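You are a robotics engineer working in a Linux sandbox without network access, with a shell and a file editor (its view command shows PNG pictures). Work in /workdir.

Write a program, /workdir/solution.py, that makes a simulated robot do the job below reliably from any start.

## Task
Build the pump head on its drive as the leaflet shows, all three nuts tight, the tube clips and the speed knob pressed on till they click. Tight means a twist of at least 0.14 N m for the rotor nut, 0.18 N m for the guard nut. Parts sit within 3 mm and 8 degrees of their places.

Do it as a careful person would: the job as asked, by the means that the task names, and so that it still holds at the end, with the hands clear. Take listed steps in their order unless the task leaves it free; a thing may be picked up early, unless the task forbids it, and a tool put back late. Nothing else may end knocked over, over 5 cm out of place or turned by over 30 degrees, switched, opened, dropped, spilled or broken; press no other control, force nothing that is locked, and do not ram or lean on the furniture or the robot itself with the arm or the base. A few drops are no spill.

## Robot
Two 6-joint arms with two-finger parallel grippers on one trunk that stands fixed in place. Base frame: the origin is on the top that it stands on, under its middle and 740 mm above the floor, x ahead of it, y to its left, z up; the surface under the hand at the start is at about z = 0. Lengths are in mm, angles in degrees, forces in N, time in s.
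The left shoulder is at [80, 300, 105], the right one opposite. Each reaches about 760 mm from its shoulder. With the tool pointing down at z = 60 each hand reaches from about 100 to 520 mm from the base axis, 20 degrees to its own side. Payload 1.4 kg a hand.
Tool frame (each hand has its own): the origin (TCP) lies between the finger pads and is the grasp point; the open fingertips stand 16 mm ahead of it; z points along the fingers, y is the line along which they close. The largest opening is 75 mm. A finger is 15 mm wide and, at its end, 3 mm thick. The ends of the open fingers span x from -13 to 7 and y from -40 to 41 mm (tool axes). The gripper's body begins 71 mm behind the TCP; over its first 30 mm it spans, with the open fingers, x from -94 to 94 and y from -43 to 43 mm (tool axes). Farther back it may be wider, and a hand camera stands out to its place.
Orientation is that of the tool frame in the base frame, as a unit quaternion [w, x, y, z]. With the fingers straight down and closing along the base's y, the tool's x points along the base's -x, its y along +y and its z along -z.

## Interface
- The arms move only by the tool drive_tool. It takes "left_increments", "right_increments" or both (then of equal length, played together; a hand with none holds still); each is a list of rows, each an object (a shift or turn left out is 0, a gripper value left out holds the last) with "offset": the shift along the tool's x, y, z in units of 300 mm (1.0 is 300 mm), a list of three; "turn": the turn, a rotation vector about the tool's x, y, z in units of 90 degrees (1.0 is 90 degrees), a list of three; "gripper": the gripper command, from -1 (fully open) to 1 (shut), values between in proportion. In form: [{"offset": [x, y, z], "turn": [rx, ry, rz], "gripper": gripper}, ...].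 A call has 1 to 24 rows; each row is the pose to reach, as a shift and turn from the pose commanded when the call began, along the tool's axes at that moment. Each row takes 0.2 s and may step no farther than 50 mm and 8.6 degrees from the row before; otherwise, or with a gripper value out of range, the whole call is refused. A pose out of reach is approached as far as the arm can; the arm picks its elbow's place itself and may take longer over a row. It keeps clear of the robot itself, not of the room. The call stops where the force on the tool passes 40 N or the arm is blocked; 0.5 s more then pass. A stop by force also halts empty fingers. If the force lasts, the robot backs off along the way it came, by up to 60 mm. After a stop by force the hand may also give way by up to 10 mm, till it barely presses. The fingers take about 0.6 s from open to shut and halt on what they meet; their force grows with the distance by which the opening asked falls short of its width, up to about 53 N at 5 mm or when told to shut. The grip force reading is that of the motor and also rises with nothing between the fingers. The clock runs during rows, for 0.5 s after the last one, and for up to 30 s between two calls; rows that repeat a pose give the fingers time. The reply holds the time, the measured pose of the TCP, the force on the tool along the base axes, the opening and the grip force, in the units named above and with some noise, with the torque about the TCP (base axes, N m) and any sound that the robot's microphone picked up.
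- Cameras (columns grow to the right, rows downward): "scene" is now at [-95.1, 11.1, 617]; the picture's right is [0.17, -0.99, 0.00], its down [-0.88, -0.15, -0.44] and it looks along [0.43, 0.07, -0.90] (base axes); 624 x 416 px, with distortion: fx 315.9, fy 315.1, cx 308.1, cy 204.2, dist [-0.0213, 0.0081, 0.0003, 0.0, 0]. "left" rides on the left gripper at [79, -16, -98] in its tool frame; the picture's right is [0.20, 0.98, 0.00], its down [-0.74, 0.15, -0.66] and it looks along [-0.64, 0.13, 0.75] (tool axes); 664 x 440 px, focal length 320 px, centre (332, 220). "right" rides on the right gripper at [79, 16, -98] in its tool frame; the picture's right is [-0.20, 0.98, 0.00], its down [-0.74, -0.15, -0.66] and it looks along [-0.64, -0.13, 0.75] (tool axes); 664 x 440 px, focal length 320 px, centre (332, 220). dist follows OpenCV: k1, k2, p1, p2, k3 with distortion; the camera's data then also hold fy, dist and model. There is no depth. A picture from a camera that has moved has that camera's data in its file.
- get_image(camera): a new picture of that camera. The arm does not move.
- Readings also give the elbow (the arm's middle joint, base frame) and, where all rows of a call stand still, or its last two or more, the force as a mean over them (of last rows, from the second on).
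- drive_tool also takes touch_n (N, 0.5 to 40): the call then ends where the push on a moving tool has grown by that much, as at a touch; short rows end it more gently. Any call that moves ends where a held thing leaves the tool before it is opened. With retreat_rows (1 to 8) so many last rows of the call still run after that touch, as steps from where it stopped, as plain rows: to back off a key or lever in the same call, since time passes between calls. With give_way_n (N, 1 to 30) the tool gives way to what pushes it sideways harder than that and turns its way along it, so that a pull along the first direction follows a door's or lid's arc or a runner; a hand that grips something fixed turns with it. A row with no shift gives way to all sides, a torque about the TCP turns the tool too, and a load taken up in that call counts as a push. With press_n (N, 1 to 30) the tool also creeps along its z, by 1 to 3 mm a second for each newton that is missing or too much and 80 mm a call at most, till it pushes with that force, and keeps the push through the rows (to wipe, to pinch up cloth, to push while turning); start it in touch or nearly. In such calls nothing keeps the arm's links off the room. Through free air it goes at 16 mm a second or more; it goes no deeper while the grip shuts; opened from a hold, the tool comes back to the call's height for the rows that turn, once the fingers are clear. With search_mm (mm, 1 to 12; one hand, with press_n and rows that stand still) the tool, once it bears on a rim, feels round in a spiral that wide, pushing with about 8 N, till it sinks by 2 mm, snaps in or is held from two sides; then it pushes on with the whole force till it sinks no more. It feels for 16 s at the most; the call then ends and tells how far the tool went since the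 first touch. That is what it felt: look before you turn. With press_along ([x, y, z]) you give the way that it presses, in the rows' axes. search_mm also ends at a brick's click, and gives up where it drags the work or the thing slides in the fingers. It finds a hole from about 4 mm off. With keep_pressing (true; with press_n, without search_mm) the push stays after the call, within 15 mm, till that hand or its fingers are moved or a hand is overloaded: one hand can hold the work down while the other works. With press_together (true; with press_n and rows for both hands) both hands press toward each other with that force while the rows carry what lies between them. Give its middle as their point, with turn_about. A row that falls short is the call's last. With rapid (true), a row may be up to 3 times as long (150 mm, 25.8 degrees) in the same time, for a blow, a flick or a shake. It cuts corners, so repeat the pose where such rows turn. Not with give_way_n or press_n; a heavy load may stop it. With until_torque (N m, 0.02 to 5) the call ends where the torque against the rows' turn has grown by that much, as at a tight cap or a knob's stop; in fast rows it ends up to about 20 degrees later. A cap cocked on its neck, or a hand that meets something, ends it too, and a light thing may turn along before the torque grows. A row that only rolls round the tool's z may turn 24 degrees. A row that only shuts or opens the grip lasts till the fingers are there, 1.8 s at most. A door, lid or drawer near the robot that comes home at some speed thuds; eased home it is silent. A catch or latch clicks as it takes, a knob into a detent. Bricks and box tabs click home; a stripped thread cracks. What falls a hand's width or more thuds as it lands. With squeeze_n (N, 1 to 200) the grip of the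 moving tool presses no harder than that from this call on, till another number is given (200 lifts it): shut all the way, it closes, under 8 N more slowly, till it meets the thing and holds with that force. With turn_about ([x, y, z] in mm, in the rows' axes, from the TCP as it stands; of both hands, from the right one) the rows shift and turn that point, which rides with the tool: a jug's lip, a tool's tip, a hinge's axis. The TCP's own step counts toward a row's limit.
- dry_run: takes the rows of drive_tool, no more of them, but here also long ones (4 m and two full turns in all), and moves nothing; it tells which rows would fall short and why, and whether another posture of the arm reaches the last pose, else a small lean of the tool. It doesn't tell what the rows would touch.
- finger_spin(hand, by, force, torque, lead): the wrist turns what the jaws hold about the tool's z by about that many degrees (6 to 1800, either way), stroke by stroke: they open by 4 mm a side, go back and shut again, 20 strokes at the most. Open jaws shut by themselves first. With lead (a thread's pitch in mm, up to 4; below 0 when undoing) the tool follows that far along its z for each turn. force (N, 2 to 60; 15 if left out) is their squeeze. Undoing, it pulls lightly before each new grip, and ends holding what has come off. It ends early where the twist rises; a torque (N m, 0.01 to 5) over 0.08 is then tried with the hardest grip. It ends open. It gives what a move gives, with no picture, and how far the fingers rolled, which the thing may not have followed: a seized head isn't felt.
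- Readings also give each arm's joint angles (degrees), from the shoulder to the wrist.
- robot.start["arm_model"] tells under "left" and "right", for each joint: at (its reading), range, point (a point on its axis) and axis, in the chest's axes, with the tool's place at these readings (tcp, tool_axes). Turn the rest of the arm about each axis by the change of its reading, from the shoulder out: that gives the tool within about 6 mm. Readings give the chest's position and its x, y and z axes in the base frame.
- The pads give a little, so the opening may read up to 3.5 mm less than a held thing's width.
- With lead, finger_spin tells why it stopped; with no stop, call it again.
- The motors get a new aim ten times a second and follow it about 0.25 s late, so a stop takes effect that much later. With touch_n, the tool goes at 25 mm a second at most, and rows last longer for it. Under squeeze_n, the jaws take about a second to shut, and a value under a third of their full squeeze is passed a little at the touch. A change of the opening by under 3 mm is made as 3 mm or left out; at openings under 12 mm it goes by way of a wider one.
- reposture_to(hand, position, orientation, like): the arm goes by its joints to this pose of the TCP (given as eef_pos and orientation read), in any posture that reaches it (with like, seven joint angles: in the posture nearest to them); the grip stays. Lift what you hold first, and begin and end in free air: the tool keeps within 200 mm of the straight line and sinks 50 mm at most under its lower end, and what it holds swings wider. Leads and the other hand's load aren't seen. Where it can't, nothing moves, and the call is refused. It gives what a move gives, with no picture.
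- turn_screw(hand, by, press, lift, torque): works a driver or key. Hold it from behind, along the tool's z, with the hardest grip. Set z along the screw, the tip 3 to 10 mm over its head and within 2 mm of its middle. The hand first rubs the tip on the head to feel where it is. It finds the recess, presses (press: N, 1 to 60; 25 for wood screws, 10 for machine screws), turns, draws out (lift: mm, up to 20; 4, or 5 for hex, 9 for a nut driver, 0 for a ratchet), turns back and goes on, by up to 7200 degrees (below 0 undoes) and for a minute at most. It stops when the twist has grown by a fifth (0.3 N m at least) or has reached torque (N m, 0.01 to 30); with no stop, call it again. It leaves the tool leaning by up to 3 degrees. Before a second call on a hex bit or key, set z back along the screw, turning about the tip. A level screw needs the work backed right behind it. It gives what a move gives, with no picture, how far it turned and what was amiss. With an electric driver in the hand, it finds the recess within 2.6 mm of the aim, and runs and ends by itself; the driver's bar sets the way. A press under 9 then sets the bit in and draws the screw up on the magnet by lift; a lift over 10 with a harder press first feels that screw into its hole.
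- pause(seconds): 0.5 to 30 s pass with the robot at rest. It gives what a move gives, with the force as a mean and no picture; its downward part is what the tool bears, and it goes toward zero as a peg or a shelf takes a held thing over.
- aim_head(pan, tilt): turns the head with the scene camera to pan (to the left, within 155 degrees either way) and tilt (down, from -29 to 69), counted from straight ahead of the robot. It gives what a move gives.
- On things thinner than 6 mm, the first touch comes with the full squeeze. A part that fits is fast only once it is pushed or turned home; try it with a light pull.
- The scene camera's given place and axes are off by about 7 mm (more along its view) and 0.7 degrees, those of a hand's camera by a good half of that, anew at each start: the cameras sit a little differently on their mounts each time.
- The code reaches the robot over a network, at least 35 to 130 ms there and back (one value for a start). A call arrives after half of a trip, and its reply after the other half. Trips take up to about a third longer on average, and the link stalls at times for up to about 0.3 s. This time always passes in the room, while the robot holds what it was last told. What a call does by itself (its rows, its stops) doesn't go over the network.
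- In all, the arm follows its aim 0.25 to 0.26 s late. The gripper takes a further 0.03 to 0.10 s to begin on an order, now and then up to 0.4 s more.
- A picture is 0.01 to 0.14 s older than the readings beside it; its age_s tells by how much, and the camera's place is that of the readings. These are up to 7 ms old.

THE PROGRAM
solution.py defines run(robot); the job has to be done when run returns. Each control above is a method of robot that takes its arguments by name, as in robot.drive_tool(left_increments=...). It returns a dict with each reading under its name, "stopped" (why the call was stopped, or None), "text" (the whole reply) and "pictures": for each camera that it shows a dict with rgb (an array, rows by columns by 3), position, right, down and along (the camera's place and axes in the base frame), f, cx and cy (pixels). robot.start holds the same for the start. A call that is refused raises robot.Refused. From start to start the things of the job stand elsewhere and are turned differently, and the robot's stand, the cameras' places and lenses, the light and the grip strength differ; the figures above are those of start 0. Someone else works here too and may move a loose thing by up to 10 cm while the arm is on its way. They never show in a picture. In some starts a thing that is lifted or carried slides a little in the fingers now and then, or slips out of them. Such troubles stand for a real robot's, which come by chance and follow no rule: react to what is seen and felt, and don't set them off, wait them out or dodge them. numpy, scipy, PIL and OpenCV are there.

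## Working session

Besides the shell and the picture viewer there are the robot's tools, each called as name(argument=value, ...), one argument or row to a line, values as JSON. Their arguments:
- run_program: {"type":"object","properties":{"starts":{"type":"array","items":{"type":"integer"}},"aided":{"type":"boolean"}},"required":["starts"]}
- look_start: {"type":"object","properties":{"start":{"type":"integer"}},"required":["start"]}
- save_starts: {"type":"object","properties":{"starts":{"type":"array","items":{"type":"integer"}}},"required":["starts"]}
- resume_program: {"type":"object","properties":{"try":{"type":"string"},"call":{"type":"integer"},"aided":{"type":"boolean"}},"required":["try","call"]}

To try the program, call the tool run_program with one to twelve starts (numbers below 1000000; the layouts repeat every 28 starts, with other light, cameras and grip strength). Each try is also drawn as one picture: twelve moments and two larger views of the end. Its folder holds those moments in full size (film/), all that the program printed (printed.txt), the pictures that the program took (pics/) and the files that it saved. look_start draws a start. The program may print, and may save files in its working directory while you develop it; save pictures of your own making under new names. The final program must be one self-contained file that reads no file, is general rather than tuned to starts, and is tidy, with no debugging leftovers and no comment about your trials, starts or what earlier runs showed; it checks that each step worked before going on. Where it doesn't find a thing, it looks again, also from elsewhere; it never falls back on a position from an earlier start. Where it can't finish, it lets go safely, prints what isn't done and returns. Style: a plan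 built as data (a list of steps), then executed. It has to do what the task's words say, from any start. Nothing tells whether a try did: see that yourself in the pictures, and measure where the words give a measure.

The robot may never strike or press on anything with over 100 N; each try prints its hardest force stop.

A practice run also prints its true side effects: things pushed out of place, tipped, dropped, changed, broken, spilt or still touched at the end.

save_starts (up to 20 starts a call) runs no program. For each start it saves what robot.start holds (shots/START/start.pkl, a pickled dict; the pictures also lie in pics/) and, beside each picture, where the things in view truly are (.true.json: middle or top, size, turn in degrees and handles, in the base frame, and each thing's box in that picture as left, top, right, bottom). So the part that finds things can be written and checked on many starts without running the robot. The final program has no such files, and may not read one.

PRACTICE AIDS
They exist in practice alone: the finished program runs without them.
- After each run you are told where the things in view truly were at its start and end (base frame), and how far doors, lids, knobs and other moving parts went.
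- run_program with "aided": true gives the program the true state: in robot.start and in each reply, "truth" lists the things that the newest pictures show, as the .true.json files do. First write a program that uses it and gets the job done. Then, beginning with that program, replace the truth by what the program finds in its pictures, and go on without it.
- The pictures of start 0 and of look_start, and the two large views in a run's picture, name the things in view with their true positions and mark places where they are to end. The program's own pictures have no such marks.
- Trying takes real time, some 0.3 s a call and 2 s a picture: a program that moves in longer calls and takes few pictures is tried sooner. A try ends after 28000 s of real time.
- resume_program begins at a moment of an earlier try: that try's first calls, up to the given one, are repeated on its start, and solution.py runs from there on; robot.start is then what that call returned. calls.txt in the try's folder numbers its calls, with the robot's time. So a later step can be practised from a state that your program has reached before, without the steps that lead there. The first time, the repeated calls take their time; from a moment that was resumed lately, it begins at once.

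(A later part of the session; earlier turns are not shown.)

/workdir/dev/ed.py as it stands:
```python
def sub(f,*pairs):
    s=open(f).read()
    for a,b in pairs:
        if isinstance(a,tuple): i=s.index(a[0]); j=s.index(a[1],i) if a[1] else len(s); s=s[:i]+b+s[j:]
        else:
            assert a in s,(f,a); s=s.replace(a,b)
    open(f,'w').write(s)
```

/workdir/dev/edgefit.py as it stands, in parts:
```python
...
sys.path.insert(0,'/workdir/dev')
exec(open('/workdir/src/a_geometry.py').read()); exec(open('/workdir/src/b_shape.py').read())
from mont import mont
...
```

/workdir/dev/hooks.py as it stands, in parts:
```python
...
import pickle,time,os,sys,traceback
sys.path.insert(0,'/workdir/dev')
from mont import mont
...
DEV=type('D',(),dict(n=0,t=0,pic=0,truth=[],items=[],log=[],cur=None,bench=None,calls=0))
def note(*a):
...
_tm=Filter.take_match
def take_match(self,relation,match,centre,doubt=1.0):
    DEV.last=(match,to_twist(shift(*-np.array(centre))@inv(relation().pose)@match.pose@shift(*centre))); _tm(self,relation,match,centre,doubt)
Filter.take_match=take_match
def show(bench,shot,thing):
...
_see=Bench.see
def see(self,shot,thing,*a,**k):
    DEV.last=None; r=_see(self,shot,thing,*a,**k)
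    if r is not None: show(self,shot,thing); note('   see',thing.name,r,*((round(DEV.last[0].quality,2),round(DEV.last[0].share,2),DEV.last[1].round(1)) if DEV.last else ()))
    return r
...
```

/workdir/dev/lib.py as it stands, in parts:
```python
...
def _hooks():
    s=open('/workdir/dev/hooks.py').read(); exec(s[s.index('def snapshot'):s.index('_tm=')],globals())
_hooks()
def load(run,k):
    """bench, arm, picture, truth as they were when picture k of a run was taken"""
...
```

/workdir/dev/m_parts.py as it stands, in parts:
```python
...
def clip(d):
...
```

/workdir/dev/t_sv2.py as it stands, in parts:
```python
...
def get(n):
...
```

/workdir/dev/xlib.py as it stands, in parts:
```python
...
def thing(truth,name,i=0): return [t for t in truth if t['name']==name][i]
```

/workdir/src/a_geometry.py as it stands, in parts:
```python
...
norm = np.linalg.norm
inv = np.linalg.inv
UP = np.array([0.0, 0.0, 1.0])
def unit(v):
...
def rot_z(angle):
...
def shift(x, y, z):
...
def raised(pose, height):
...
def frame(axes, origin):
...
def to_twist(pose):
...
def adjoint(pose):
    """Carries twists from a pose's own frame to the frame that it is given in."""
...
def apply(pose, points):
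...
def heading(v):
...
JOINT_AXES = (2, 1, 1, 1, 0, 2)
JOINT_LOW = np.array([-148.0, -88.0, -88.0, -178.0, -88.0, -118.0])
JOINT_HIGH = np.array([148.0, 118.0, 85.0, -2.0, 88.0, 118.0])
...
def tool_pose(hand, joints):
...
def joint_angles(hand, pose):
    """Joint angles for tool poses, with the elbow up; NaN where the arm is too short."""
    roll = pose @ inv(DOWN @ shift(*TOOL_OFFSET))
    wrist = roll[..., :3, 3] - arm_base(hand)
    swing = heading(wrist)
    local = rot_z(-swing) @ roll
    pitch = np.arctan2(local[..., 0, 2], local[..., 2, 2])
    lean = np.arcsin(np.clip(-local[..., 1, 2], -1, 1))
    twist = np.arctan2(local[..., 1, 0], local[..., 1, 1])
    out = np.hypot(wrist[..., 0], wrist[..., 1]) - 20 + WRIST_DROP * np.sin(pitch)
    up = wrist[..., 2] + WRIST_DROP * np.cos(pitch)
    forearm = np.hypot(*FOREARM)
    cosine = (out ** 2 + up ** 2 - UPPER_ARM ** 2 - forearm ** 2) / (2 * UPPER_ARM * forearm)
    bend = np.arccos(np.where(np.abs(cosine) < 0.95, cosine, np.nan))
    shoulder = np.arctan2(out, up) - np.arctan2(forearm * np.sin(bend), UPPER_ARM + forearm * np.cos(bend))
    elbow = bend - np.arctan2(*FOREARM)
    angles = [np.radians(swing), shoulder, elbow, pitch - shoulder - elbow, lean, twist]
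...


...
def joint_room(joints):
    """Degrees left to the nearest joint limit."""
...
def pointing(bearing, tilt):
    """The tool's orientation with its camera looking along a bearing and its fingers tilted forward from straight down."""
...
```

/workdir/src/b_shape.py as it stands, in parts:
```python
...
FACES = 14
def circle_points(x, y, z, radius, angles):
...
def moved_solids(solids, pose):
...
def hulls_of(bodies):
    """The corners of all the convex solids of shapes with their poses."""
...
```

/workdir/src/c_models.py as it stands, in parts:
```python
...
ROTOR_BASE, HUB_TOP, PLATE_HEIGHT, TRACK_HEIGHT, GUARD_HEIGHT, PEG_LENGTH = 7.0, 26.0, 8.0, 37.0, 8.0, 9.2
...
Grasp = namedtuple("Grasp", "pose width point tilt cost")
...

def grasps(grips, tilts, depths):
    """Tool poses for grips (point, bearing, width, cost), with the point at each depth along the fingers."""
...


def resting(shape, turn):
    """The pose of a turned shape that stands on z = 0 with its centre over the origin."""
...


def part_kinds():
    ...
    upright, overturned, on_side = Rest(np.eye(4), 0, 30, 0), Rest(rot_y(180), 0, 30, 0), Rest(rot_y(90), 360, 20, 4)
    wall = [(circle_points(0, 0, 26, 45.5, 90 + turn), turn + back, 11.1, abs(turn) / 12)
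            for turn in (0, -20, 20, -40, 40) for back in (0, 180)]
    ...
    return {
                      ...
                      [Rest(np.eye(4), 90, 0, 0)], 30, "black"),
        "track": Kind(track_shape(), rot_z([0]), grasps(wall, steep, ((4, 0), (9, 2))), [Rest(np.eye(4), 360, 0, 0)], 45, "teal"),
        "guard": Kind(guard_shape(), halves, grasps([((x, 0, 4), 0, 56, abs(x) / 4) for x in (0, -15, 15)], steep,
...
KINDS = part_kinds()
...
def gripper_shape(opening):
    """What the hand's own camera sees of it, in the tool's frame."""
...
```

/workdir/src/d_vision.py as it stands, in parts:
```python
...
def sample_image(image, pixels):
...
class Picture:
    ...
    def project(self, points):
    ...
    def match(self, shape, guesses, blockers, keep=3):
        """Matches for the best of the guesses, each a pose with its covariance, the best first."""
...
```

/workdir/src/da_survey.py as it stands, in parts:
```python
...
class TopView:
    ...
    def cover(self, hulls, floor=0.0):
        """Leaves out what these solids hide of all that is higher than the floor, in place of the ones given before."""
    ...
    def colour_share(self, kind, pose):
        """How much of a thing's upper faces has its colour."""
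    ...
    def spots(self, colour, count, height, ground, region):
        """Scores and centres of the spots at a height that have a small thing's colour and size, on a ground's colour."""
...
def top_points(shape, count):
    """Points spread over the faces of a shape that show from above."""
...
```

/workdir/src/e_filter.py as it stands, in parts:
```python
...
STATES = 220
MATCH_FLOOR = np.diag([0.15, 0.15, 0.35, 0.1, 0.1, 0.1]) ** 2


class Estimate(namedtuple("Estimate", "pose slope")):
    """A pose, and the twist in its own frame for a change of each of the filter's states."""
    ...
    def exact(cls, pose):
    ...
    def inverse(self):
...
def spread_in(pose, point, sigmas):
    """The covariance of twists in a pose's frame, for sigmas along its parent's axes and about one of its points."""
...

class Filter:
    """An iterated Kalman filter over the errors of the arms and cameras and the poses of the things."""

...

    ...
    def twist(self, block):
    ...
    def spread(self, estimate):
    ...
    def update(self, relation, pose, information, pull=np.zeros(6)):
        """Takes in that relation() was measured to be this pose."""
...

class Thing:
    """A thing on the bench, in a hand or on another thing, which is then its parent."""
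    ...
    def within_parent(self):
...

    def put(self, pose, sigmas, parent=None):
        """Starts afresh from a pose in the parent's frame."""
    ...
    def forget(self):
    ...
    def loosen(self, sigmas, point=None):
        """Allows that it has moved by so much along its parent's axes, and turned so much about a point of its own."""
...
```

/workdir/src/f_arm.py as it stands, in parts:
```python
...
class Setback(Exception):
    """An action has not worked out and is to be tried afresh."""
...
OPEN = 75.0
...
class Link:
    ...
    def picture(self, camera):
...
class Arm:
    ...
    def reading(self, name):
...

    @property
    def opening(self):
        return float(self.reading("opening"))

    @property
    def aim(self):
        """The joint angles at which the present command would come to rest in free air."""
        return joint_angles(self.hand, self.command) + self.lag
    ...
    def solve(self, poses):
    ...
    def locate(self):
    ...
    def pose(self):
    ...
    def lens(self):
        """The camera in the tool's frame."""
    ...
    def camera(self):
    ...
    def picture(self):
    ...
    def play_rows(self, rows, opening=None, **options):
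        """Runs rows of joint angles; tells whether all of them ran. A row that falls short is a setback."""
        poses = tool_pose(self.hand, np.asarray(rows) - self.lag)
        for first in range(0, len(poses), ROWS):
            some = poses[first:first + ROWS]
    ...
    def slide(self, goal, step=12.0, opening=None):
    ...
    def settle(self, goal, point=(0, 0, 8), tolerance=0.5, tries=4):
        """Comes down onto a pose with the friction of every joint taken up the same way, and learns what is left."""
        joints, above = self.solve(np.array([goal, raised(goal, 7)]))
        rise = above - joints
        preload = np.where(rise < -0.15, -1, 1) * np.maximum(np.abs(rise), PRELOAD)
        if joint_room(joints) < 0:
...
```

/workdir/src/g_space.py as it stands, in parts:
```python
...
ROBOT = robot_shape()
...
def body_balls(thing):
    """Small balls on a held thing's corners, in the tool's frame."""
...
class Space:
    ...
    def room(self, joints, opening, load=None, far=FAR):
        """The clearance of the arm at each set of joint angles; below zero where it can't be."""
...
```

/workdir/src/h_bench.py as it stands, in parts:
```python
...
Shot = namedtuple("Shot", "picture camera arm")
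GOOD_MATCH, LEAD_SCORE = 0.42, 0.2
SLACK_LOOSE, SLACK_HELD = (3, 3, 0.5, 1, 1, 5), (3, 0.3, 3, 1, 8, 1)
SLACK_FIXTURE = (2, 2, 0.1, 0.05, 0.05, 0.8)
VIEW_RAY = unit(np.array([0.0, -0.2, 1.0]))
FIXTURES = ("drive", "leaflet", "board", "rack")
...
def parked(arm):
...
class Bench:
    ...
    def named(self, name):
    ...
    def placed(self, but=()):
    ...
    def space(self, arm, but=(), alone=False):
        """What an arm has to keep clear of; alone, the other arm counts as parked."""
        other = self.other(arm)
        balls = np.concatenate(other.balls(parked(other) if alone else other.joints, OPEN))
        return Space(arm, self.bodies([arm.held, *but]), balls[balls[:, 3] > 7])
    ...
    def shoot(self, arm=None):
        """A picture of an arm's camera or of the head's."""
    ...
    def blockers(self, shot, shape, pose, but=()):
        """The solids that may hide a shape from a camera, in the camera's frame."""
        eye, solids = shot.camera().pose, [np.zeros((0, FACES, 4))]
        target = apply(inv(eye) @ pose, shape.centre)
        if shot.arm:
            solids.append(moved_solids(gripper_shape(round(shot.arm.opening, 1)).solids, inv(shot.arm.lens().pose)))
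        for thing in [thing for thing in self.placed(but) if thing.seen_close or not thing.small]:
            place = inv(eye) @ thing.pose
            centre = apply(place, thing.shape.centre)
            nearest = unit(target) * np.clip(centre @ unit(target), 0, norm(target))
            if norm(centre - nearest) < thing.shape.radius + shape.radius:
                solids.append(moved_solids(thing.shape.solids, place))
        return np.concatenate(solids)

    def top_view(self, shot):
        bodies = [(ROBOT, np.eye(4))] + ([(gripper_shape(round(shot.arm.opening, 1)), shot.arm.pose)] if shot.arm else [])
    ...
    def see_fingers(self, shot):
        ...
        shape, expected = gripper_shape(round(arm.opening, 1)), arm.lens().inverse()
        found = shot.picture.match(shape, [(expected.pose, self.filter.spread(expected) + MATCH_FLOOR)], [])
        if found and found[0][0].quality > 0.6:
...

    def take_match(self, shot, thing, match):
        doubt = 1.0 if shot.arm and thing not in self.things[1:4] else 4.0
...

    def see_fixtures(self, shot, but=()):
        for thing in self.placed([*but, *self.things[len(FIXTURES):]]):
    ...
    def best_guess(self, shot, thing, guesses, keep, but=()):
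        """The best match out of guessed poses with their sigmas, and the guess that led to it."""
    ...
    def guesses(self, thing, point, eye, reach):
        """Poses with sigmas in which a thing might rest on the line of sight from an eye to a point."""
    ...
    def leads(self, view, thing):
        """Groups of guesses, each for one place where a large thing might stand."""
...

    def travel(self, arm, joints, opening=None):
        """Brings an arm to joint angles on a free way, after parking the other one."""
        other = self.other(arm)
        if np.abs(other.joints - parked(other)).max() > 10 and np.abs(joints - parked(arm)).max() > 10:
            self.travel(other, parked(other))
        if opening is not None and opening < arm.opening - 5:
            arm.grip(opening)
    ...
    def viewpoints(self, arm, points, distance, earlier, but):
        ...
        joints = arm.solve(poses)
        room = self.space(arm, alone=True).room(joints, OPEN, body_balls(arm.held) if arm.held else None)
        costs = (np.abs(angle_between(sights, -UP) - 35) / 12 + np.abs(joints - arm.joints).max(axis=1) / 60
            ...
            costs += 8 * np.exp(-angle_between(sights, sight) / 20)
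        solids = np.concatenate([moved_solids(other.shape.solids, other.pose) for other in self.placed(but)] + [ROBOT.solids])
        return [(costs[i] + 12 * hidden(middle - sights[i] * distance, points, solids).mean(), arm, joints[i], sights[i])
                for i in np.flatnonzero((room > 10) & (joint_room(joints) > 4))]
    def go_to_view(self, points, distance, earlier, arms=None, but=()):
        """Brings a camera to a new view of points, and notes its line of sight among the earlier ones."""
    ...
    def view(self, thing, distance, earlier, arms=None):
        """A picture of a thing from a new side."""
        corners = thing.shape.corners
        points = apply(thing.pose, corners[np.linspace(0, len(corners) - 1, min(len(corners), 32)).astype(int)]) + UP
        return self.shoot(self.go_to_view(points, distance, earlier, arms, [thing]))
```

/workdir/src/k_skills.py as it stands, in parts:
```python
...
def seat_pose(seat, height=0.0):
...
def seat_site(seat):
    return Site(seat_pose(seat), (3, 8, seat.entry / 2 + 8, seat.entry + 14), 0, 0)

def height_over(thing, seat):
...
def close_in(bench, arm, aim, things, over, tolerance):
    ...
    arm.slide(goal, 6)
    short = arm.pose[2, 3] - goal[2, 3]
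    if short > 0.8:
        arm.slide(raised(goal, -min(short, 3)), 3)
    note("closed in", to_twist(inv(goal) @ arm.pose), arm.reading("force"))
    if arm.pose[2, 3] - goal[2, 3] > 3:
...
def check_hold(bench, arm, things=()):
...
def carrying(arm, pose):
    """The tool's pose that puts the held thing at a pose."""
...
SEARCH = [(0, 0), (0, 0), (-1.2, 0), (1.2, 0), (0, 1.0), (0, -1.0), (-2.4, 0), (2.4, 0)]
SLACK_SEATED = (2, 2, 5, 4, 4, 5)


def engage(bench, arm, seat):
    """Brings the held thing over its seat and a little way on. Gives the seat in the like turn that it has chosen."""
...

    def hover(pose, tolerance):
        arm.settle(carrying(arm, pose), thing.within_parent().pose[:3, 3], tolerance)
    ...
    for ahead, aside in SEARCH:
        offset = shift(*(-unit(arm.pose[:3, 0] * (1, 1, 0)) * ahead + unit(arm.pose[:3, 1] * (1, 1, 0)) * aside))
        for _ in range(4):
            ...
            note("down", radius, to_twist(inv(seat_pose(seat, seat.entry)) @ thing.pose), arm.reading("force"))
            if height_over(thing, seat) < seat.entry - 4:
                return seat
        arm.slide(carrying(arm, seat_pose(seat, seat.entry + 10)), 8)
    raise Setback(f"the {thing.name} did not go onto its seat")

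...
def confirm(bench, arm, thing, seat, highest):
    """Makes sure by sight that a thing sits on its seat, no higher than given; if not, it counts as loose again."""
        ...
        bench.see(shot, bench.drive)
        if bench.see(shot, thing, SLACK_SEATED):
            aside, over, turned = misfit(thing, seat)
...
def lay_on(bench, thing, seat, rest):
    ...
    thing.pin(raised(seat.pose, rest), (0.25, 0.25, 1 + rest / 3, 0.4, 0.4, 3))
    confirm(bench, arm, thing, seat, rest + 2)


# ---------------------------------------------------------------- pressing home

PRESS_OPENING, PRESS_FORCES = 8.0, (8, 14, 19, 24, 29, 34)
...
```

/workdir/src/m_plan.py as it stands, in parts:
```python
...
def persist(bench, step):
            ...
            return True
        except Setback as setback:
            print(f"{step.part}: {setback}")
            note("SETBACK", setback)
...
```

```bash
cd /workdir && cat > /tmp/e1.py <<'EOF'
import sys; sys.path.insert(0,'/workdir/dev')
from ed import sub
sub('src/a_geometry.py',
 ("JOINT_LOW = np.array([-148.0, -88.0, -88.0,","JOINT_LOW = np.array([-148.0, -88.0, -59.0,"),
 ("np.abs(cosine) < 0.95","np.abs(cosine) < 0.998"))
sub('src/c_models.py',
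 (('def grasps(grips','def resting('),'''def grasps(grips, tilts, depths, behind=0.0):
    """Tool poses for grips (point, bearing, width, cost), with the point at each depth along the fingers."""
    return [Grasp(shift(*point) @ pointing(bearing, tilt) @ shift(behind, 0, -depth), width, point, tilt, cost + depth_cost)
            for point, bearing, width, cost in grips for depth, depth_cost in depths for tilt in tilts]


'''),
 ("circle_points(0, 0, 26, 45.5, 90 + turn), turn + back, 11.1,","circle_points(0, 0, TRACK_HEIGHT, 45.3, 90 + turn), turn + back, 12.8,"),
 ("grasps(wall, steep, ((4, 0), (9, 2))), [Rest","grasps(wall, range(0, 41, 10), ((-2, 0),), 5.6),\n                      [Rest"))
sub('src/e_filter.py',
 ('MATCH_FLOOR = np.diag([0.15, 0.15, 0.35, 0.1, 0.1, 0.1]) ** 2\n',''),
 ('class Filter:','''def match_floor(pose, centre, radius):
    """The covariance of the errors that all edge samples of a match share. Size tells little of a small thing's distance."""
    centre = apply(pose, centre)
    view = Rotation.align_vectors(unit(centre), UP)[0].as_matrix()
    carry = adjoint(inv(pose) @ frame(view, centre))
    return carry @ np.diag(np.square([0.15, 0.15, norm(centre) / radius / 3] + [max(7 / radius, 0.1)] * 3)) @ carry.T


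class Filter:'''),
 (('    def take_match(','class Thing'),'''    def take_match(self, relation, match, floor):
        """Takes in a match, which is no surer than the floor."""
        damping = inv(np.eye(6) + match.information @ floor)
        self.update(relation, match.pose, damping @ match.information, damping @ match.pull)


'''))
sub('src/f_arm.py',
 ('''        poses = tool_pose(self.hand, np.asarray(rows) - self.lag)
        for first''','''        if joint_room(np.asarray(rows)).min() < -12:
            raise Setback("a move is out of the arm's reach")
        poses = tool_pose(self.hand, np.asarray(rows) - self.lag)
        for first'''),
 ('''        rise = above - joints
''','''        rise = np.nan_to_num(above - joints)
'''))
sub('src/h_bench.py',
 ("SLACK_FIXTURE = (2, 2, 0.1, 0.05, 0.05, 0.8)","SLACK_FIXTURE, SLACK_MOUNTED = (2, 2, 0.1, 0.05, 0.05, 0.8), (1, 1, 0.1, 0.1, 0.1, 5)\nSLACK_SLIPPED = (6, 1.5, 6, 4, 15, 4)"),
 (('        eye, solids = shot.camera().pose, [np','    def top_view'),'''        eye, solids = shot.camera().pose, [np.zeros((0, FACES, 4))]
        target = apply(inv(eye) @ pose, shape.centre)
        bodies = [(gripper_shape(round(arm.opening, 1)), arm.pose) for arm in self.arms]
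        bodies += [(thing.shape, thing.pose) for thing in self.placed(but) if thing.seen_close or not thing.small]
        for body, place in bodies:
            centre = apply(inv(eye) @ place, body.centre)
            nearest = unit(target) * np.clip(centre @ unit(target), 0, norm(target))
            if norm(centre - nearest) < body.radius + shape.radius:
                solids.append(moved_solids(body.solids, inv(eye) @ place))
        return np.concatenate(solids)

'''),
 (('        found = shot.picture.match(shape, [(expected.pose, self.filter.spread(expected) + MATCH','    def see_fixtures'),'''        floor = match_floor(expected.pose, (0, 0, 0), shape.radius)
        found = shot.picture.match(shape, [(expected.pose, self.filter.spread(expected) + floor)], [])
        if found and found[0][0].quality > 0.6:
            self.filter.take_match(lambda: arm.lens().inverse(), found[0][0], 6 * floor)

    def take_match(self, shot, thing, match):
        doubt = 1 if shot.arm and thing not in self.things[1:4] else 16
        self.filter.take_match(lambda: shot.camera().inverse() @ thing.locate(), match,
                               doubt * match_floor(match.pose, thing.shape.centre, thing.shape.radius))

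    def slacks(self, thing):
        """By how much a thing may have moved unseen, the likelier first."""
        if thing.parent in self.arms:
            return SLACK_HELD, SLACK_SLIPPED
        return (SLACK_MOUNTED if thing.parent else SLACK_FIXTURE if thing.name in FIXTURES else SLACK_LOOSE,)

    def see(self, shot, thing, slacks=None):
        """Matches a thing near where it is expected. True if it is there, False if not, None if out of sight."""
        shape, expected = thing.shape, shot.camera().inverse() @ thing.locate()
        blockers = self.blockers(shot, shape, thing.pose, [thing])
        outline = shot.picture.outline(shape, expected.pose, blockers)
        if outline.weights.sum() < 22 or outline.share < 0.15:
            return None
        tight = self.filter.spread(expected) + match_floor(expected.pose, shape.centre, shape.radius)
        best, moved = None, None
        for slack in (None, *(slacks or self.slacks(thing))):
            if moved is not None and best.quality > 0.6:
                break
            cov = tight + spread_in(thing.within_parent().pose, shape.centre, slack) if slack else tight
            found = shot.picture.match(shape, [(expected.pose, cov)], blockers, 2)
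            if not found:
                return None
            if not best or found[0][0].quality > best.quality + 0.06:
                best, moved = found[0][0], slack
            elif moved is None:
                moved = ()
        if best.quality < GOOD_MATCH + 0.05 * bool(moved):
            return False
        if moved:
            thing.loosen(moved)
        self.take_match(shot, thing, best)
        return True

'''),
 (('    def travel(self','        if opening is not None and opening <'),'''    def travel(self, arm, joints, opening=None):
        """Brings an arm to joint angles on a free way, after parking the other one unless that holds something."""
        other = self.other(arm)
        if not other.held and np.abs(other.joints - parked(other)).max() > 10 and np.abs(joints - parked(arm)).max() > 10:
            self.travel(other, parked(other))
'''),
 ("room = self.space(arm, alone=True).room(joints, OPEN, body_balls(arm.held) if arm.held else None)",
  "other = self.other(arm)\n        room = self.space(arm, alone=not other.held).room(joints, OPEN, body_balls(arm.held) if arm.held else None)"),
 ('''        solids = np.concatenate([moved_solids(other.shape.solids, other.pose) for other in self.placed(but)] + [ROBOT.solids])
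''','''        bodies = [(thing.shape, thing.pose) for thing in self.placed(but)] + [(ROBOT, np.eye(4))]
        if other.held:
            costs += 14 * (sights @ unit(middle - other.camera().pose[:3, 3])) ** 2
            bodies.append((gripper_shape(round(other.opening, 1)), other.pose))
        solids = np.concatenate([moved_solids(shape.solids, pose) for shape, pose in bodies])
'''))
sub('src/k_skills.py',
 (('    short = arm.pose[2, 3] - goal[2, 3]\n    if short > 0.8','    note("closed in"'),'''    beyond = 0.0
    while arm.pose[2, 3] - goal[2, 3] > 0.8 and beyond < 6:
        beyond += min(arm.pose[2, 3] - goal[2, 3], 3)
        arm.slide(raised(goal, -beyond), 3)
        if arm.reading("force")[2] > 3:
            break
'''),
 ('SLACK_SEATED = (2, 2, 5, 4, 4, 5)','SLACK_SEATED = (2, 2, 5, 4, 4, 5)'),
 ('if bench.see(shot, thing, SLACK_SEATED):','if bench.see(shot, thing, [SLACK_SEATED]):'),
 ('(3, 8, seat.entry / 2 + 8, seat.entry + 14)','(3, 8, seat.entry / 2 + 8, seat.entry + 17)'),
 (('    def hover(pose, tolerance):','        offset = shift(*(-unit'),'''    watching = []

    def hover(pose, tolerance):
        arm.settle(carrying(arm, pose), thing.within_parent().pose[:3, 3], tolerance)
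        check_hold(bench, arm, dict.fromkeys([bench.drive, seat.parent]))
        if watching:
            watch(bench, bench.other(arm), thing, seat)

    bench.travel(arm, arm.solve(carrying(arm, seat_pose(seat, seat.entry + 16))))
    hover(seat_pose(seat, seat.entry + 10), 1.5)
    for attempt, (ahead, aside) in enumerate(SEARCH):
        if attempt % 3 == (0 if thing.small else 1):
            post_watcher(bench, bench.other(arm), thing, seat, watching)
'''),
 ('''            if height_over(thing, seat) < seat.entry - 4:
                return seat
''','''            if height_over(thing, seat) < seat.entry - 4:
                bench.travel(bench.other(arm), parked(bench.other(arm)))
                return seat
'''),
 ('def engage(bench','''def watch(bench, watcher, thing, seat):
    shot = bench.shoot(watcher)
    for each in dict.fromkeys([bench.drive, seat.parent, thing]):
        bench.see(shot, each)


def post_watcher(bench, watcher, thing, seat, earlier):
    """Has the free hand look from the side at what the other holds, as one camera can't tell how far away it is."""
    try:
        bench.go_to_view(thing.outposts, 170, earlier, [watcher], [thing])
    except Setback:
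        return
    watch(bench, watcher, thing, seat)


def engage(bench'''),
 ('''    confirm(bench, arm, thing, seat, rest + 2)
''','''    confirm(bench, arm, thing, seat, rest + 2)
    if not rest:
        turned = heading((inv(seat.pose) @ thing.within_parent().pose)[:3, 0])
        thing.put(seat.pose @ rot_z(turned), (0.4, 0.4, 0.2, 0.2, 0.2, 1.5), seat.parent)
'''))
sub('src/h_bench.py',
 (('        corners = thing.shape.corners\n        points',None),'''        return self.shoot(self.go_to_view(thing.outposts, distance, earlier, arms, [thing]))
'''))
sub('src/e_filter.py',
 ('''    def put(self, pose''','''    @property
    def outposts(self):
        """Some points spread over its outside."""
        corners = self.shape.corners
        return apply(self.pose, corners[np.linspace(0, len(corners) - 1, min(len(corners), 32)).astype(int)]) + UP

    def put(self, pose'''))
sub('src/m_plan.py',("except Setback as setback:\n            print(f\"{step.part}","except (Setback, ValueError) as setback:\n            print(f\"{step.part}"),
 ("except Setback as setback:\n            print(f\"withdrawing","except (Setback, ValueError) as setback:\n            print(f\"withdrawing"))
sub('dev/hooks.py',
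 (('def take_match(self,relation','Filter.take_match='),'''def take_match(self,relation,match,floor):
    c=getattr(DEV,'centre',np.zeros(3)); DEV.last=(match,to_twist(shift(*-c)@inv(relation().pose)@match.pose@shift(*c))); _tm(self,relation,match,floor)
'''),
 ("    DEV.last=None; r=_see(","    DEV.last=None; DEV.centre=thing.shape.centre; r=_see("),
 ("note('   see',thing.name","note('   see',shot.arm.hand[0] if shot.arm else 'h',thing.name"))
EOF
python /tmp/e1.py && grep -n "MATCH_FLOOR" src/*.py dev/hooks.py; python -c "import numpy as np; print(issubclass(np.linalg.LinAlgError,ValueError), np.__version__)"; cat dev/fake.py | head -70
```

```text
True 2.3.5
from lib import *
class FakeRobot:
    class Refused(Exception): pass
    def __init__(s,n): s.start=pickle.load(open(f'/workdir/shots/{n}/start.pkl','rb'))
```

```bash
cd /workdir && cat > /tmp/e2.py <<'EOF'
import sys; sys.path.insert(0,'/workdir/dev')
from ed import sub
sub('src/h_bench.py',
 ('''            if moved is not None and best.quality > 0.6:
                break
''',''),
 ('''            elif moved is None:
                moved = ()
''','''            if slack and best.quality > 0.6:
                break
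'''))
EOF
python /tmp/e2.py; cd dev; cat > t_r.py <<'EOF'
from lib import *
run,k,name=sys.argv[1],int(sys.argv[2]),sys.argv[3].replace('_',' ')
b,arm,p,T=load(run,k)
shot=Shot(p,arm.camera,arm) if arm else Shot(p,lambda: Estimate.exact(p.given_pose)@b.filter.twist(b.head_mount),None)
t=b.named(name); t.forget(); view=b.top_view(shot)
for o in b.placed():
    if not o.parent and not o.seen_close and o.name not in FIXTURES: o.forget()
view.cover(hulls_of(b.bodies()))
print([(x['name'],x['centre']) for x in T if 'rotor' in x['name'] or 'clip' in x['name']])
for g in b.leads(view,t):
    m,gs=b.best_guess(shot,t,g,3)
    print(g[0][0][:2,3], m and (round(m.quality,2),round(m.share,2),(view.eye@m.pose)[:3,3],round(view.colour_share(t.kind,view.eye@m.pose),2)))
im=cv2.resize((255*(p.rgb[:,:,::-1]/255)**.8).astype('u1'),None,fx=2.2,fy=2.2,interpolation=cv2.INTER_CUBIC)
cv2.imwrite('v.png',im[200:800])
EOF
python t_r.py 014_start113 17 rotor
```

```text
[('pump rotor', [261.0, 297.0, 17.0]), ('rotor plate', [298.0, 383.0, 4.0]), ('rotor guard', [251.0, 102.0, 14.0]), ('rotor nut', [159.0, -51.0, 8.0]), ('blue tube clip', [456.0, -84.0, 8.0]), ('red tube clip', [206.0, -296.0, 8.0])]
[ 237. -237.] (np.float64(0.18), np.float64(1.0), array([ 234.66, -244.53,    0.1 ]), np.float32(0.51))
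[ 243. -303.] (np.float64(0.17), np.float64(1.0), array([ 241.17, -307.54,    0.08]), np.float32(0.51))
[ 237. -267.] (np.float64(0.18), np.float64(1.0), array([ 226.51, -282.91,    0.31]), np.float32(0.77))
[ 246. -207.] (np.float64(0.15), np.float64(1.0), array([ 236.22, -215.9 ,    0.08]), np.float32(0.73))
[ 354. -306.] (np.float64(0.22), np.float64(1.0), array([ 358.72, -309.88,    0.11]), np.float32(0.51))
[231. 276.] (np.float64(0.46), np.float64(1.0), array([243.69, 298.18,   0.29]), np.float32(0.22))
```

View /workdir/dev/v.png

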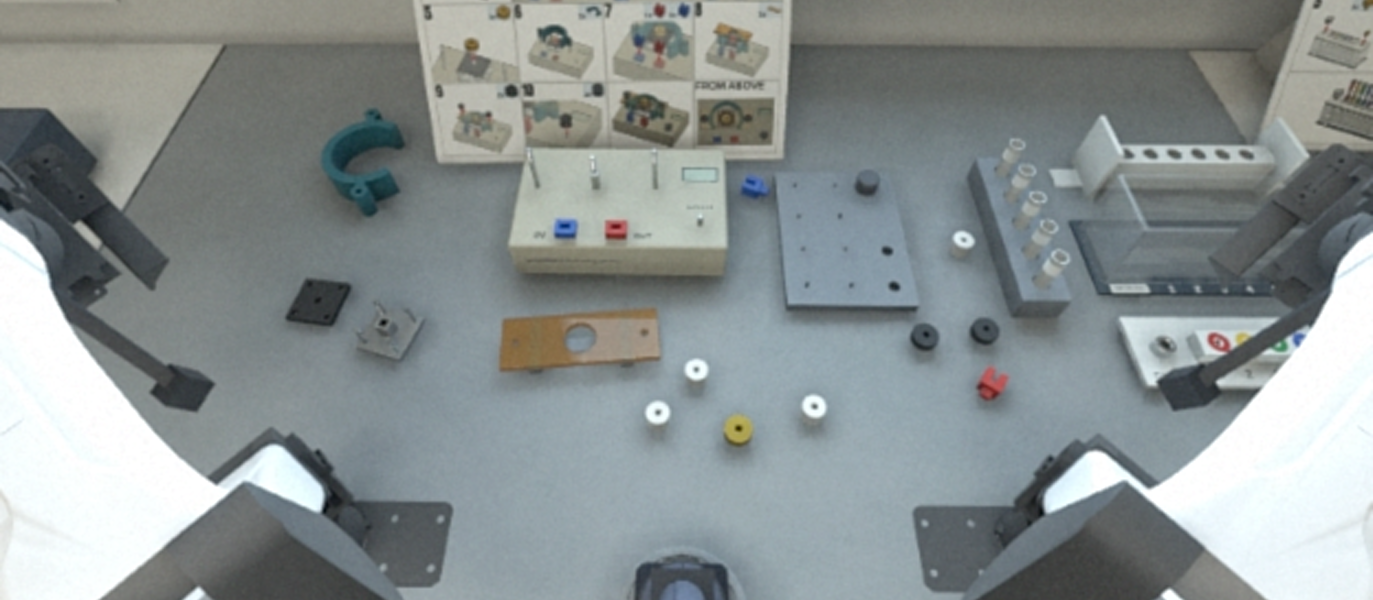

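```bash
cd /workdir/dev; cat > t_r2.py <<'EOF'
from lib import *
run,k,name=sys.argv[1],int(sys.argv[2]),sys.argv[3].replace('_',' ')
b,arm,p,T=load(run,k)
shot=Shot(p,arm.camera,arm) if arm else Shot(p,lambda: Estimate.exact(p.given_pose)@b.filter.twist(b.head_mount),None)
t=b.named(name); t.forget(); view=b.top_view(shot); guard=b.named('guard'); eye=view.eye[:3,3]
print([(x['name'],x['centre']) for x in T if 'drive' in x['name'] or 'clip' in x['name']], b.drive.pose[:3,3], b.board.pose[:3,3])
bodies=b.bodies([b.board,guard]); view.cover([h for h in hulls_of(bodies) if h[:,2].max()>2],15)
for score,point in view.spots(t.kind.colour,5,15,'bench',True):
    m=b.best_guess(shot,t,b.guesses(t,point,eye,4),3)[0]
    print(round(score,2),point,m and (round(m.quality,2),round(m.share,2),apply(view.eye@m.pose,t.shape.centre)))
im=p.rgb[:,:,::-1].copy(); im[view.free==0]*=0.6
uv=p.project(apply(inv(view.eye),(440,-84,8))).astype(int); print(view.tints[uv[1]-1:uv[1]+2,uv[0]-1:uv[0]+2].reshape(-1,3))
cv2.imwrite('v.png',cv2.resize(im[uv[1]-50:uv[1]+50,uv[0]-80:uv[0]+80].astype('u1'),None,fx=5,fy=5,interpolation=cv2.INTER_CUBIC))
EOF
python t_r2.py 014_start113 17 blue_clip; cat t_sv.py t_sv3.py | head -70
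```

```text
[('pump drive', [405.0, 67.0, 57.0]), ('blue tube clip', [456.0, -84.0, 8.0]), ('red tube clip', [206.0, -296.0, 8.0])] [388.54  66.82   0.  ] [ 368.99 -176.13   -0.  ]
0.6 [441. -81.  15.] (np.float64(0.29), np.float64(1.0), array([443.42, -83.09,   7.59]))
0.18 [423. -90.  15.] (np.float64(0.21), np.float64(1.0), array([429.04, -91.61,   9.79]))
0.11 [423. -69.  15.] (np.float64(0.39), np.float64(1.0), array([428.66, -57.15,   9.64]))
0.05 [ 441. -102.   15.] (np.float64(0.22), np.float64(0.93), array([ 444.71, -101.66,    9.71]))
0.05 [420. 333.  15.] (np.float64(0.2), np.float64(1.0), array([418.59, 334.64,  14.69]))
[[-0.3  -0.86 -0.09]
 [-0.36 -0.95 -0.09]
 [-0.26 -0.87 -0.09]
 [-0.34 -0.85 -0.09]
 [-0.29 -0.83 -0.1 ]
 [-0.22 -0.8  -0.1 ]
 [-0.81 -1.18 -0.08]
 [-0.69 -1.11 -0.06]
 [-0.49 -0.93 -0.08]]
from fake import *
from t_col import scene
import lib
N={'pump drive':'drive','pump rotor':'rotor','rotor plate':'plate','roller':'roller','rotor nut':'brass nut','guard nut':'black nut','tube track':'track','rotor guard':'guard','speed knob':'knob','blue tube clip':'blue clip','red tube clip':'red clip','peg board':'board'}
def judge(b,T):
    out=[]
    for t in b.things:
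        tr=[x for x in T if N.get(x['name']) and (KINDS[N[x["name"]]] is t.kind or t.small and KINDS[N[x["name"]]].colour==t.kind.colour and x["name"]!="rotor plate")]
        if not t.known: out.append(t.name.replace(' ','')+':-')
        elif tr:
            e=min(norm(t.centre[:2]-x['centre'][:2]) for x in tr); y=wrap(heading(t.pose[:3,0])-tr[0]['yaw'],t.kind.rests[0].period or 1) if t.shape.radius>25 else 0
            if e>20 or abs(y)>12: out.append(f"{t.name.replace(' ','').upper()}:{t.centre[0]:.0f},{t.centre[1]:.0f}y{y:.0f}")
        else: out.append(f'{t.name}({t.pose[0,3]:.0f},{t.pose[1,3]:.0f},{heading(t.pose[:3,0]):.0f})')
    return ' '.join(out)
if __name__=='__main__':
  for n in sys.argv[1:]:
    if n.isdigit(): p,E,T,r=scene(int(n)); b=Bench(FakeRobot(n),PARTS)
    else:
        cam,rgb,G,f,m,dist,snap,T=pickle.load(open(glob.glob(f'/workdir/runs/{n}/k001.pkl')[0],'rb'))
        p=Picture(dict(rgb=rgb,f=f[0],fy=f[1],cx=m[0],cy=m[1],dist=dist,right=G[:3,0],down=G[:3,1],along=G[:3,2],position=G[:3,3])); E=G; b=Bench(FakeRobot(1),PARTS)
        for a in b.arms: a.joints=np.array([50.*SIDE[a.hand],2,-2,-25,0,0])
    b.unseen=np.ones(GRID.shape[:2],bool); t0=time.time()
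    b.search(Shot(p,lambda: Estimate.exact(E)@b.filter.twist(b.head_mount),None)); print(n,judge(b,T),f't{time.time()-t0:.0f}')
from t_sv2 import *
WHO=sys.argv[1].split(',')
def find_large(self, shot, view, thing):
    kind=thing.kind
    if thing.name in WHO:
        tr=[x for x in T if N.get(x['name'])==thing.name]; out=[]
        for g in self.leads(view,thing):
            match, guess = self.best_guess(shot, thing, g, 3); pose=g[0][0]
            ok=norm(pose[:2,3]-tr[0]['centre'][:2])<25 if tr else norm(pose[:2,3]-(380,-365))<35
            if match: out.append(f"{'*' if ok else ' '}q{match.quality:.2f}/c{view.colour_share(kind, view.eye @ match.pose):.2f}")
        print(n,thing.name,*out)
    _fl(self,shot,view,thing)
_fl=Bench.find_large; Bench.find_large=find_large
for n in sys.argv[2:]:
    b,shot,T=get(n); b.search(shot); print('     ',judge(b,T))
```

View /workdir/dev/v.png

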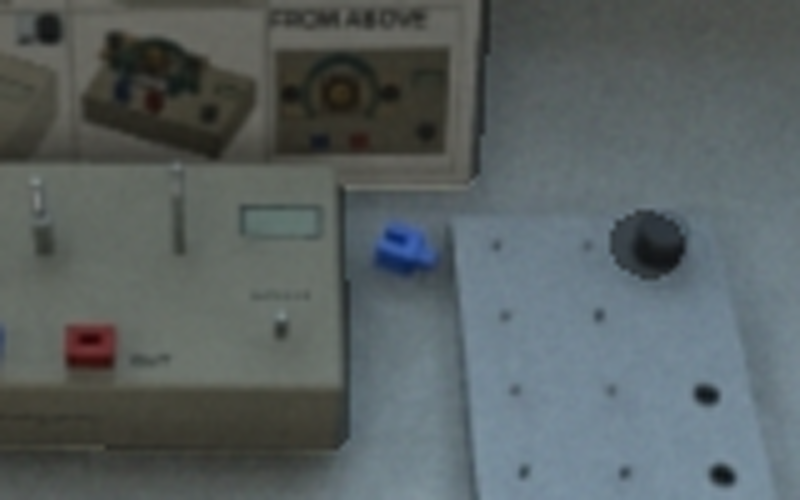

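```bash
cd /workdir/dev; cat t_col.py | head -20; cat > t_rc.py <<'EOF'
from t_sv2 import *
for n in range(0,28,1):
    b,shot,T=get(str(n)); view=b.top_view(shot)
    tr=[x for x in T if x['name']=='pump rotor']
    if not tr: continue
    pose=shift(tr[0]['centre'][0],tr[0]['centre'][1],0)@rot_z(tr[0]['yaw'])
    pts=apply(inv(view.eye)@pose,top_points(KINDS['rotor'].shape,60)); t=sample_image(view.tints,shot.picture.project(pts)[None])[0]
    print(n,np.median(t,0),end=' | ')
EOF
python t_rc.py
```

```text
from lib import *
from scipy.optimize import least_squares
def scene(n):
    st=pickle.load(open(f'/workdir/shots/{n}/start.pkl','rb')); p=Picture(st['pictures']['scene'])
    T=json.load(open(f'/workdir/shots/{n}/pics/000_scene.true.json'))['things']
    S=[t for t in T if t['name'] in('roller','rotor nut','guard nut','speed knob','rotor plate','blue tube clip','red tube clip') and t.get('box')]
    X=np.array([t['centre'] for t in S]); U=np.array([[(t['box'][0]+t['box'][2])/2,(t['box'][1]+t['box'][3])/2] for t in S])
    f=lambda w: np.r_[(p.project(apply(inv(p.given_pose@from_twist(w)),X))-U+.0).ravel(),w/[7,7,10,2,2,2]*.3]
    r=least_squares(f,np.zeros(6),loss='soft_l1'); return p,p.given_pose@from_twist(r.x),T,r
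if __name__=='__main__':
    C={}
    for n in range(28):
        p,E,T,r=scene(n); D=to_twist(shift(-350,0,0)@E@inv(p.given_pose)@shift(350,0,0)); 
        if n<10: print(n,r.x,D,np.abs(r.fun).max().round(1))
        g=np.array(list(itertools.product(range(120,480,10),range(-300,420,10),[0]))); q=apply(inv(E),g); px=p.project(q[p.shows(q)])
        lg=np.log(p.rgb+3); bg=np.median(sample_image(lg,px[None])[0],axis=0)
        for t in T:
            if t['tilt']>20 and 'clip' not in t['name']: continue
            o={'roller':[(7,0,9),(-7,0,9),(0,7,9),(0,-7,9)],'rotor nut':[(8,0,8),(-8,0,8),(0,8,8),(0,-8,8)],'guard nut':[(8,0,8),(-8,0,8),(0,8,8),(0,-8,8)],'speed knob':[(5,0,10),(-5,0,10),(0,5,10),(0,-5,10)],
              'rotor plate':[(15,0,4),(-15,0,4),(0,15,4),(0,-15,4)],'pump drive':[(-90,30,-2),(40,-20,-2),(40,40,-2),(-80,-40,-2)],'rotor guard':[(40,0,4),(-40,0,4),(30,15,4),(-30,-15,4)],'tube track':[(0,36,18),(32,22,18),(-32,22,18)],'pump rotor':[(18,0,-10),(-18,0,-10),(0,18,-10),(0,-18,-10)],'peg board':[(23,0,3),(-23,0,3),(-23,46,3)]}.get(t['name'],[(0,0,6),(0,0,3),(0,0,0)])
0 [-0.19 -0.02 -0.01] | 1 [-0.18 -0.02 -0.  ] | 2 [-0.1  -0.03 -0.01] | 3 [-0.22  0.06 -0.01] | 4 [-0.3   0.05 -0.01] | 5 [-0.04 -0.06 -0.01] | 6 [-0.06  0.03 -0.01] | 7 [ 0.01 -0.04 -0.01] | 8 [-0.15  0.02 -0.01] | 9 [-0.01 -0.03 -0.01] | 10 [-0.17 -0.01 -0.01] | 11 [-0.15 -0.07 -0.01] | 12 [-0.3   0.04 -0.01] | 13 [-0.26 -0.    0.  ] | 14 [-0.09 -0.08 -0.01] | 15 [-0.27  0.05 -0.01] | 16 [-0.64 -0.01 -0.01] | 17 [ 0.29  0.1  -0.02] | 18 [-0.36 -0.03 -0.01] | 19 [-0.37 -0.02 -0.01] | 20 [-0.1  -0.02 -0.01] | 21 [-0.2   0.02 -0.01] | 22 [-0.19  0.05 -0.01] | 23 [ 0.14 -0.06 -0.  ] | 24 [-0.37 -0.04 -0.01] | 25 [-0.12  0.01 -0.01] | 26 [-0.21 -0.04 -0.  ] | 27 [-0.49  0.08 -0.  ] | 
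```

```bash
cd /workdir/dev; grep -n "p4[789]\]\|p5[0-3]\]" ../runs/014_start114/notes.txt | cut -c1-150; python mont.py 2 0.5 0 ../runs/014_start114/o047.jpg ../runs/014_start114/o048.jpg ../runs/014_start114/o049.jpg ../runs/014_start114/o053.jpg
```

```text
176:[232 t349 p47]    see leaflet True 0.94 0.21 [ 0.2  1.4  0.8  0.1 -0.1  0.4]
177:[232 t349 p47]    identify roller 3 True [('roller 3', 0.7, 0.87, 0)] white [466.3  10.6   8.6] tilt 0.0
178:[232 t349 p47] leg left (22, (0, 0, 10), 20, 2) 28.7 7 0 [379.15  45.16  63.35]
179:[238 t357 p48]    see roller 3 False
180:[238 t357 p48] SETBACK the roller 3 has moved
181:[242 t363 p49]    see leaflet True 0.94 0.21 [-0.3 -0.3  1.   0.  -0.1 -0.1]
182:[242 t363 p49]    identify roller 3 False [('roller 3', 0.73, 0.84, 0)] black [466.2  10.5   8.5] tilt 0.0
183:[245 t369 p50]    see drive True 0.69 0.17 [-1.7  0.4 -0.7  0.2  0.   0.1]
184:[245 t369 p50]    see leaflet True 0.95 0.15 [ 0.6 -0.   0.  -0.  -0.   0.6]
185:[245 t369 p50]    see board True 0.78 0.39 [ 0.5 -1.4 -0.1  0.1  0.1  0.1]
186:[245 t369 p50]    see rack True 0.8 0.55 [-0.3  1.1  2.3 -0.1  0.3 -0.1]
187:[245 t369 p50]    identify roller 3 False [('roller 3', 0.68, 1.0, 0)] bench [466.2  10.2   8.6] tilt 0.0
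188:[248 t374 p51]    see drive True 0.75 0.95 [-0.3 -0.2  0.1  0.  -0.  -0. ]
189:[248 t374 p51]    see leaflet True 0.76 1.0 [ 0.3  0.2  0.   0.1  0.  -0.1]
190:[248 t374 p51]    see board True 0.79 1.0 [-1.3  1.2 -0.1 -0.1  0.  -0.2]
191:[248 t374 p51]    see rack True 0.62 1.0 [-0.  -0.2  0.2  0.   0.   0.1]
192:[248 t374 p51]    search roller 3:470,11 plate:246,213 rotor nut:415,-286 track:338,429 blue clip:164,-47 guard:206,69 knob:200,-96
193:[251 t380 p52]    see leaflet True 0.95 0.2 [-0.9  0.  -1.4  0.1  0.2 -0.1]
194:[251 t380 p52]    identify roller 3 True [('roller 3', 0.69, 0.88, 0)] white [468.3  10.3   8.6] tilt 0.0
195:[251 t380 p52] leg left (22, (0, 0, 10), 20, 2) 28.6 7 0 [379.82  45.42  63.36]
196:[257 t385 p53]    see roller 3 True 0.69 0.44 [ 0.1 -0.4 -0.  -0.2 -0.2 -0. ]
197:[258 t387 p53] closed in [-0.11  0.17 -0.39  0.19  0.2   0.02] [0.5, -0.9, 0.6]
```

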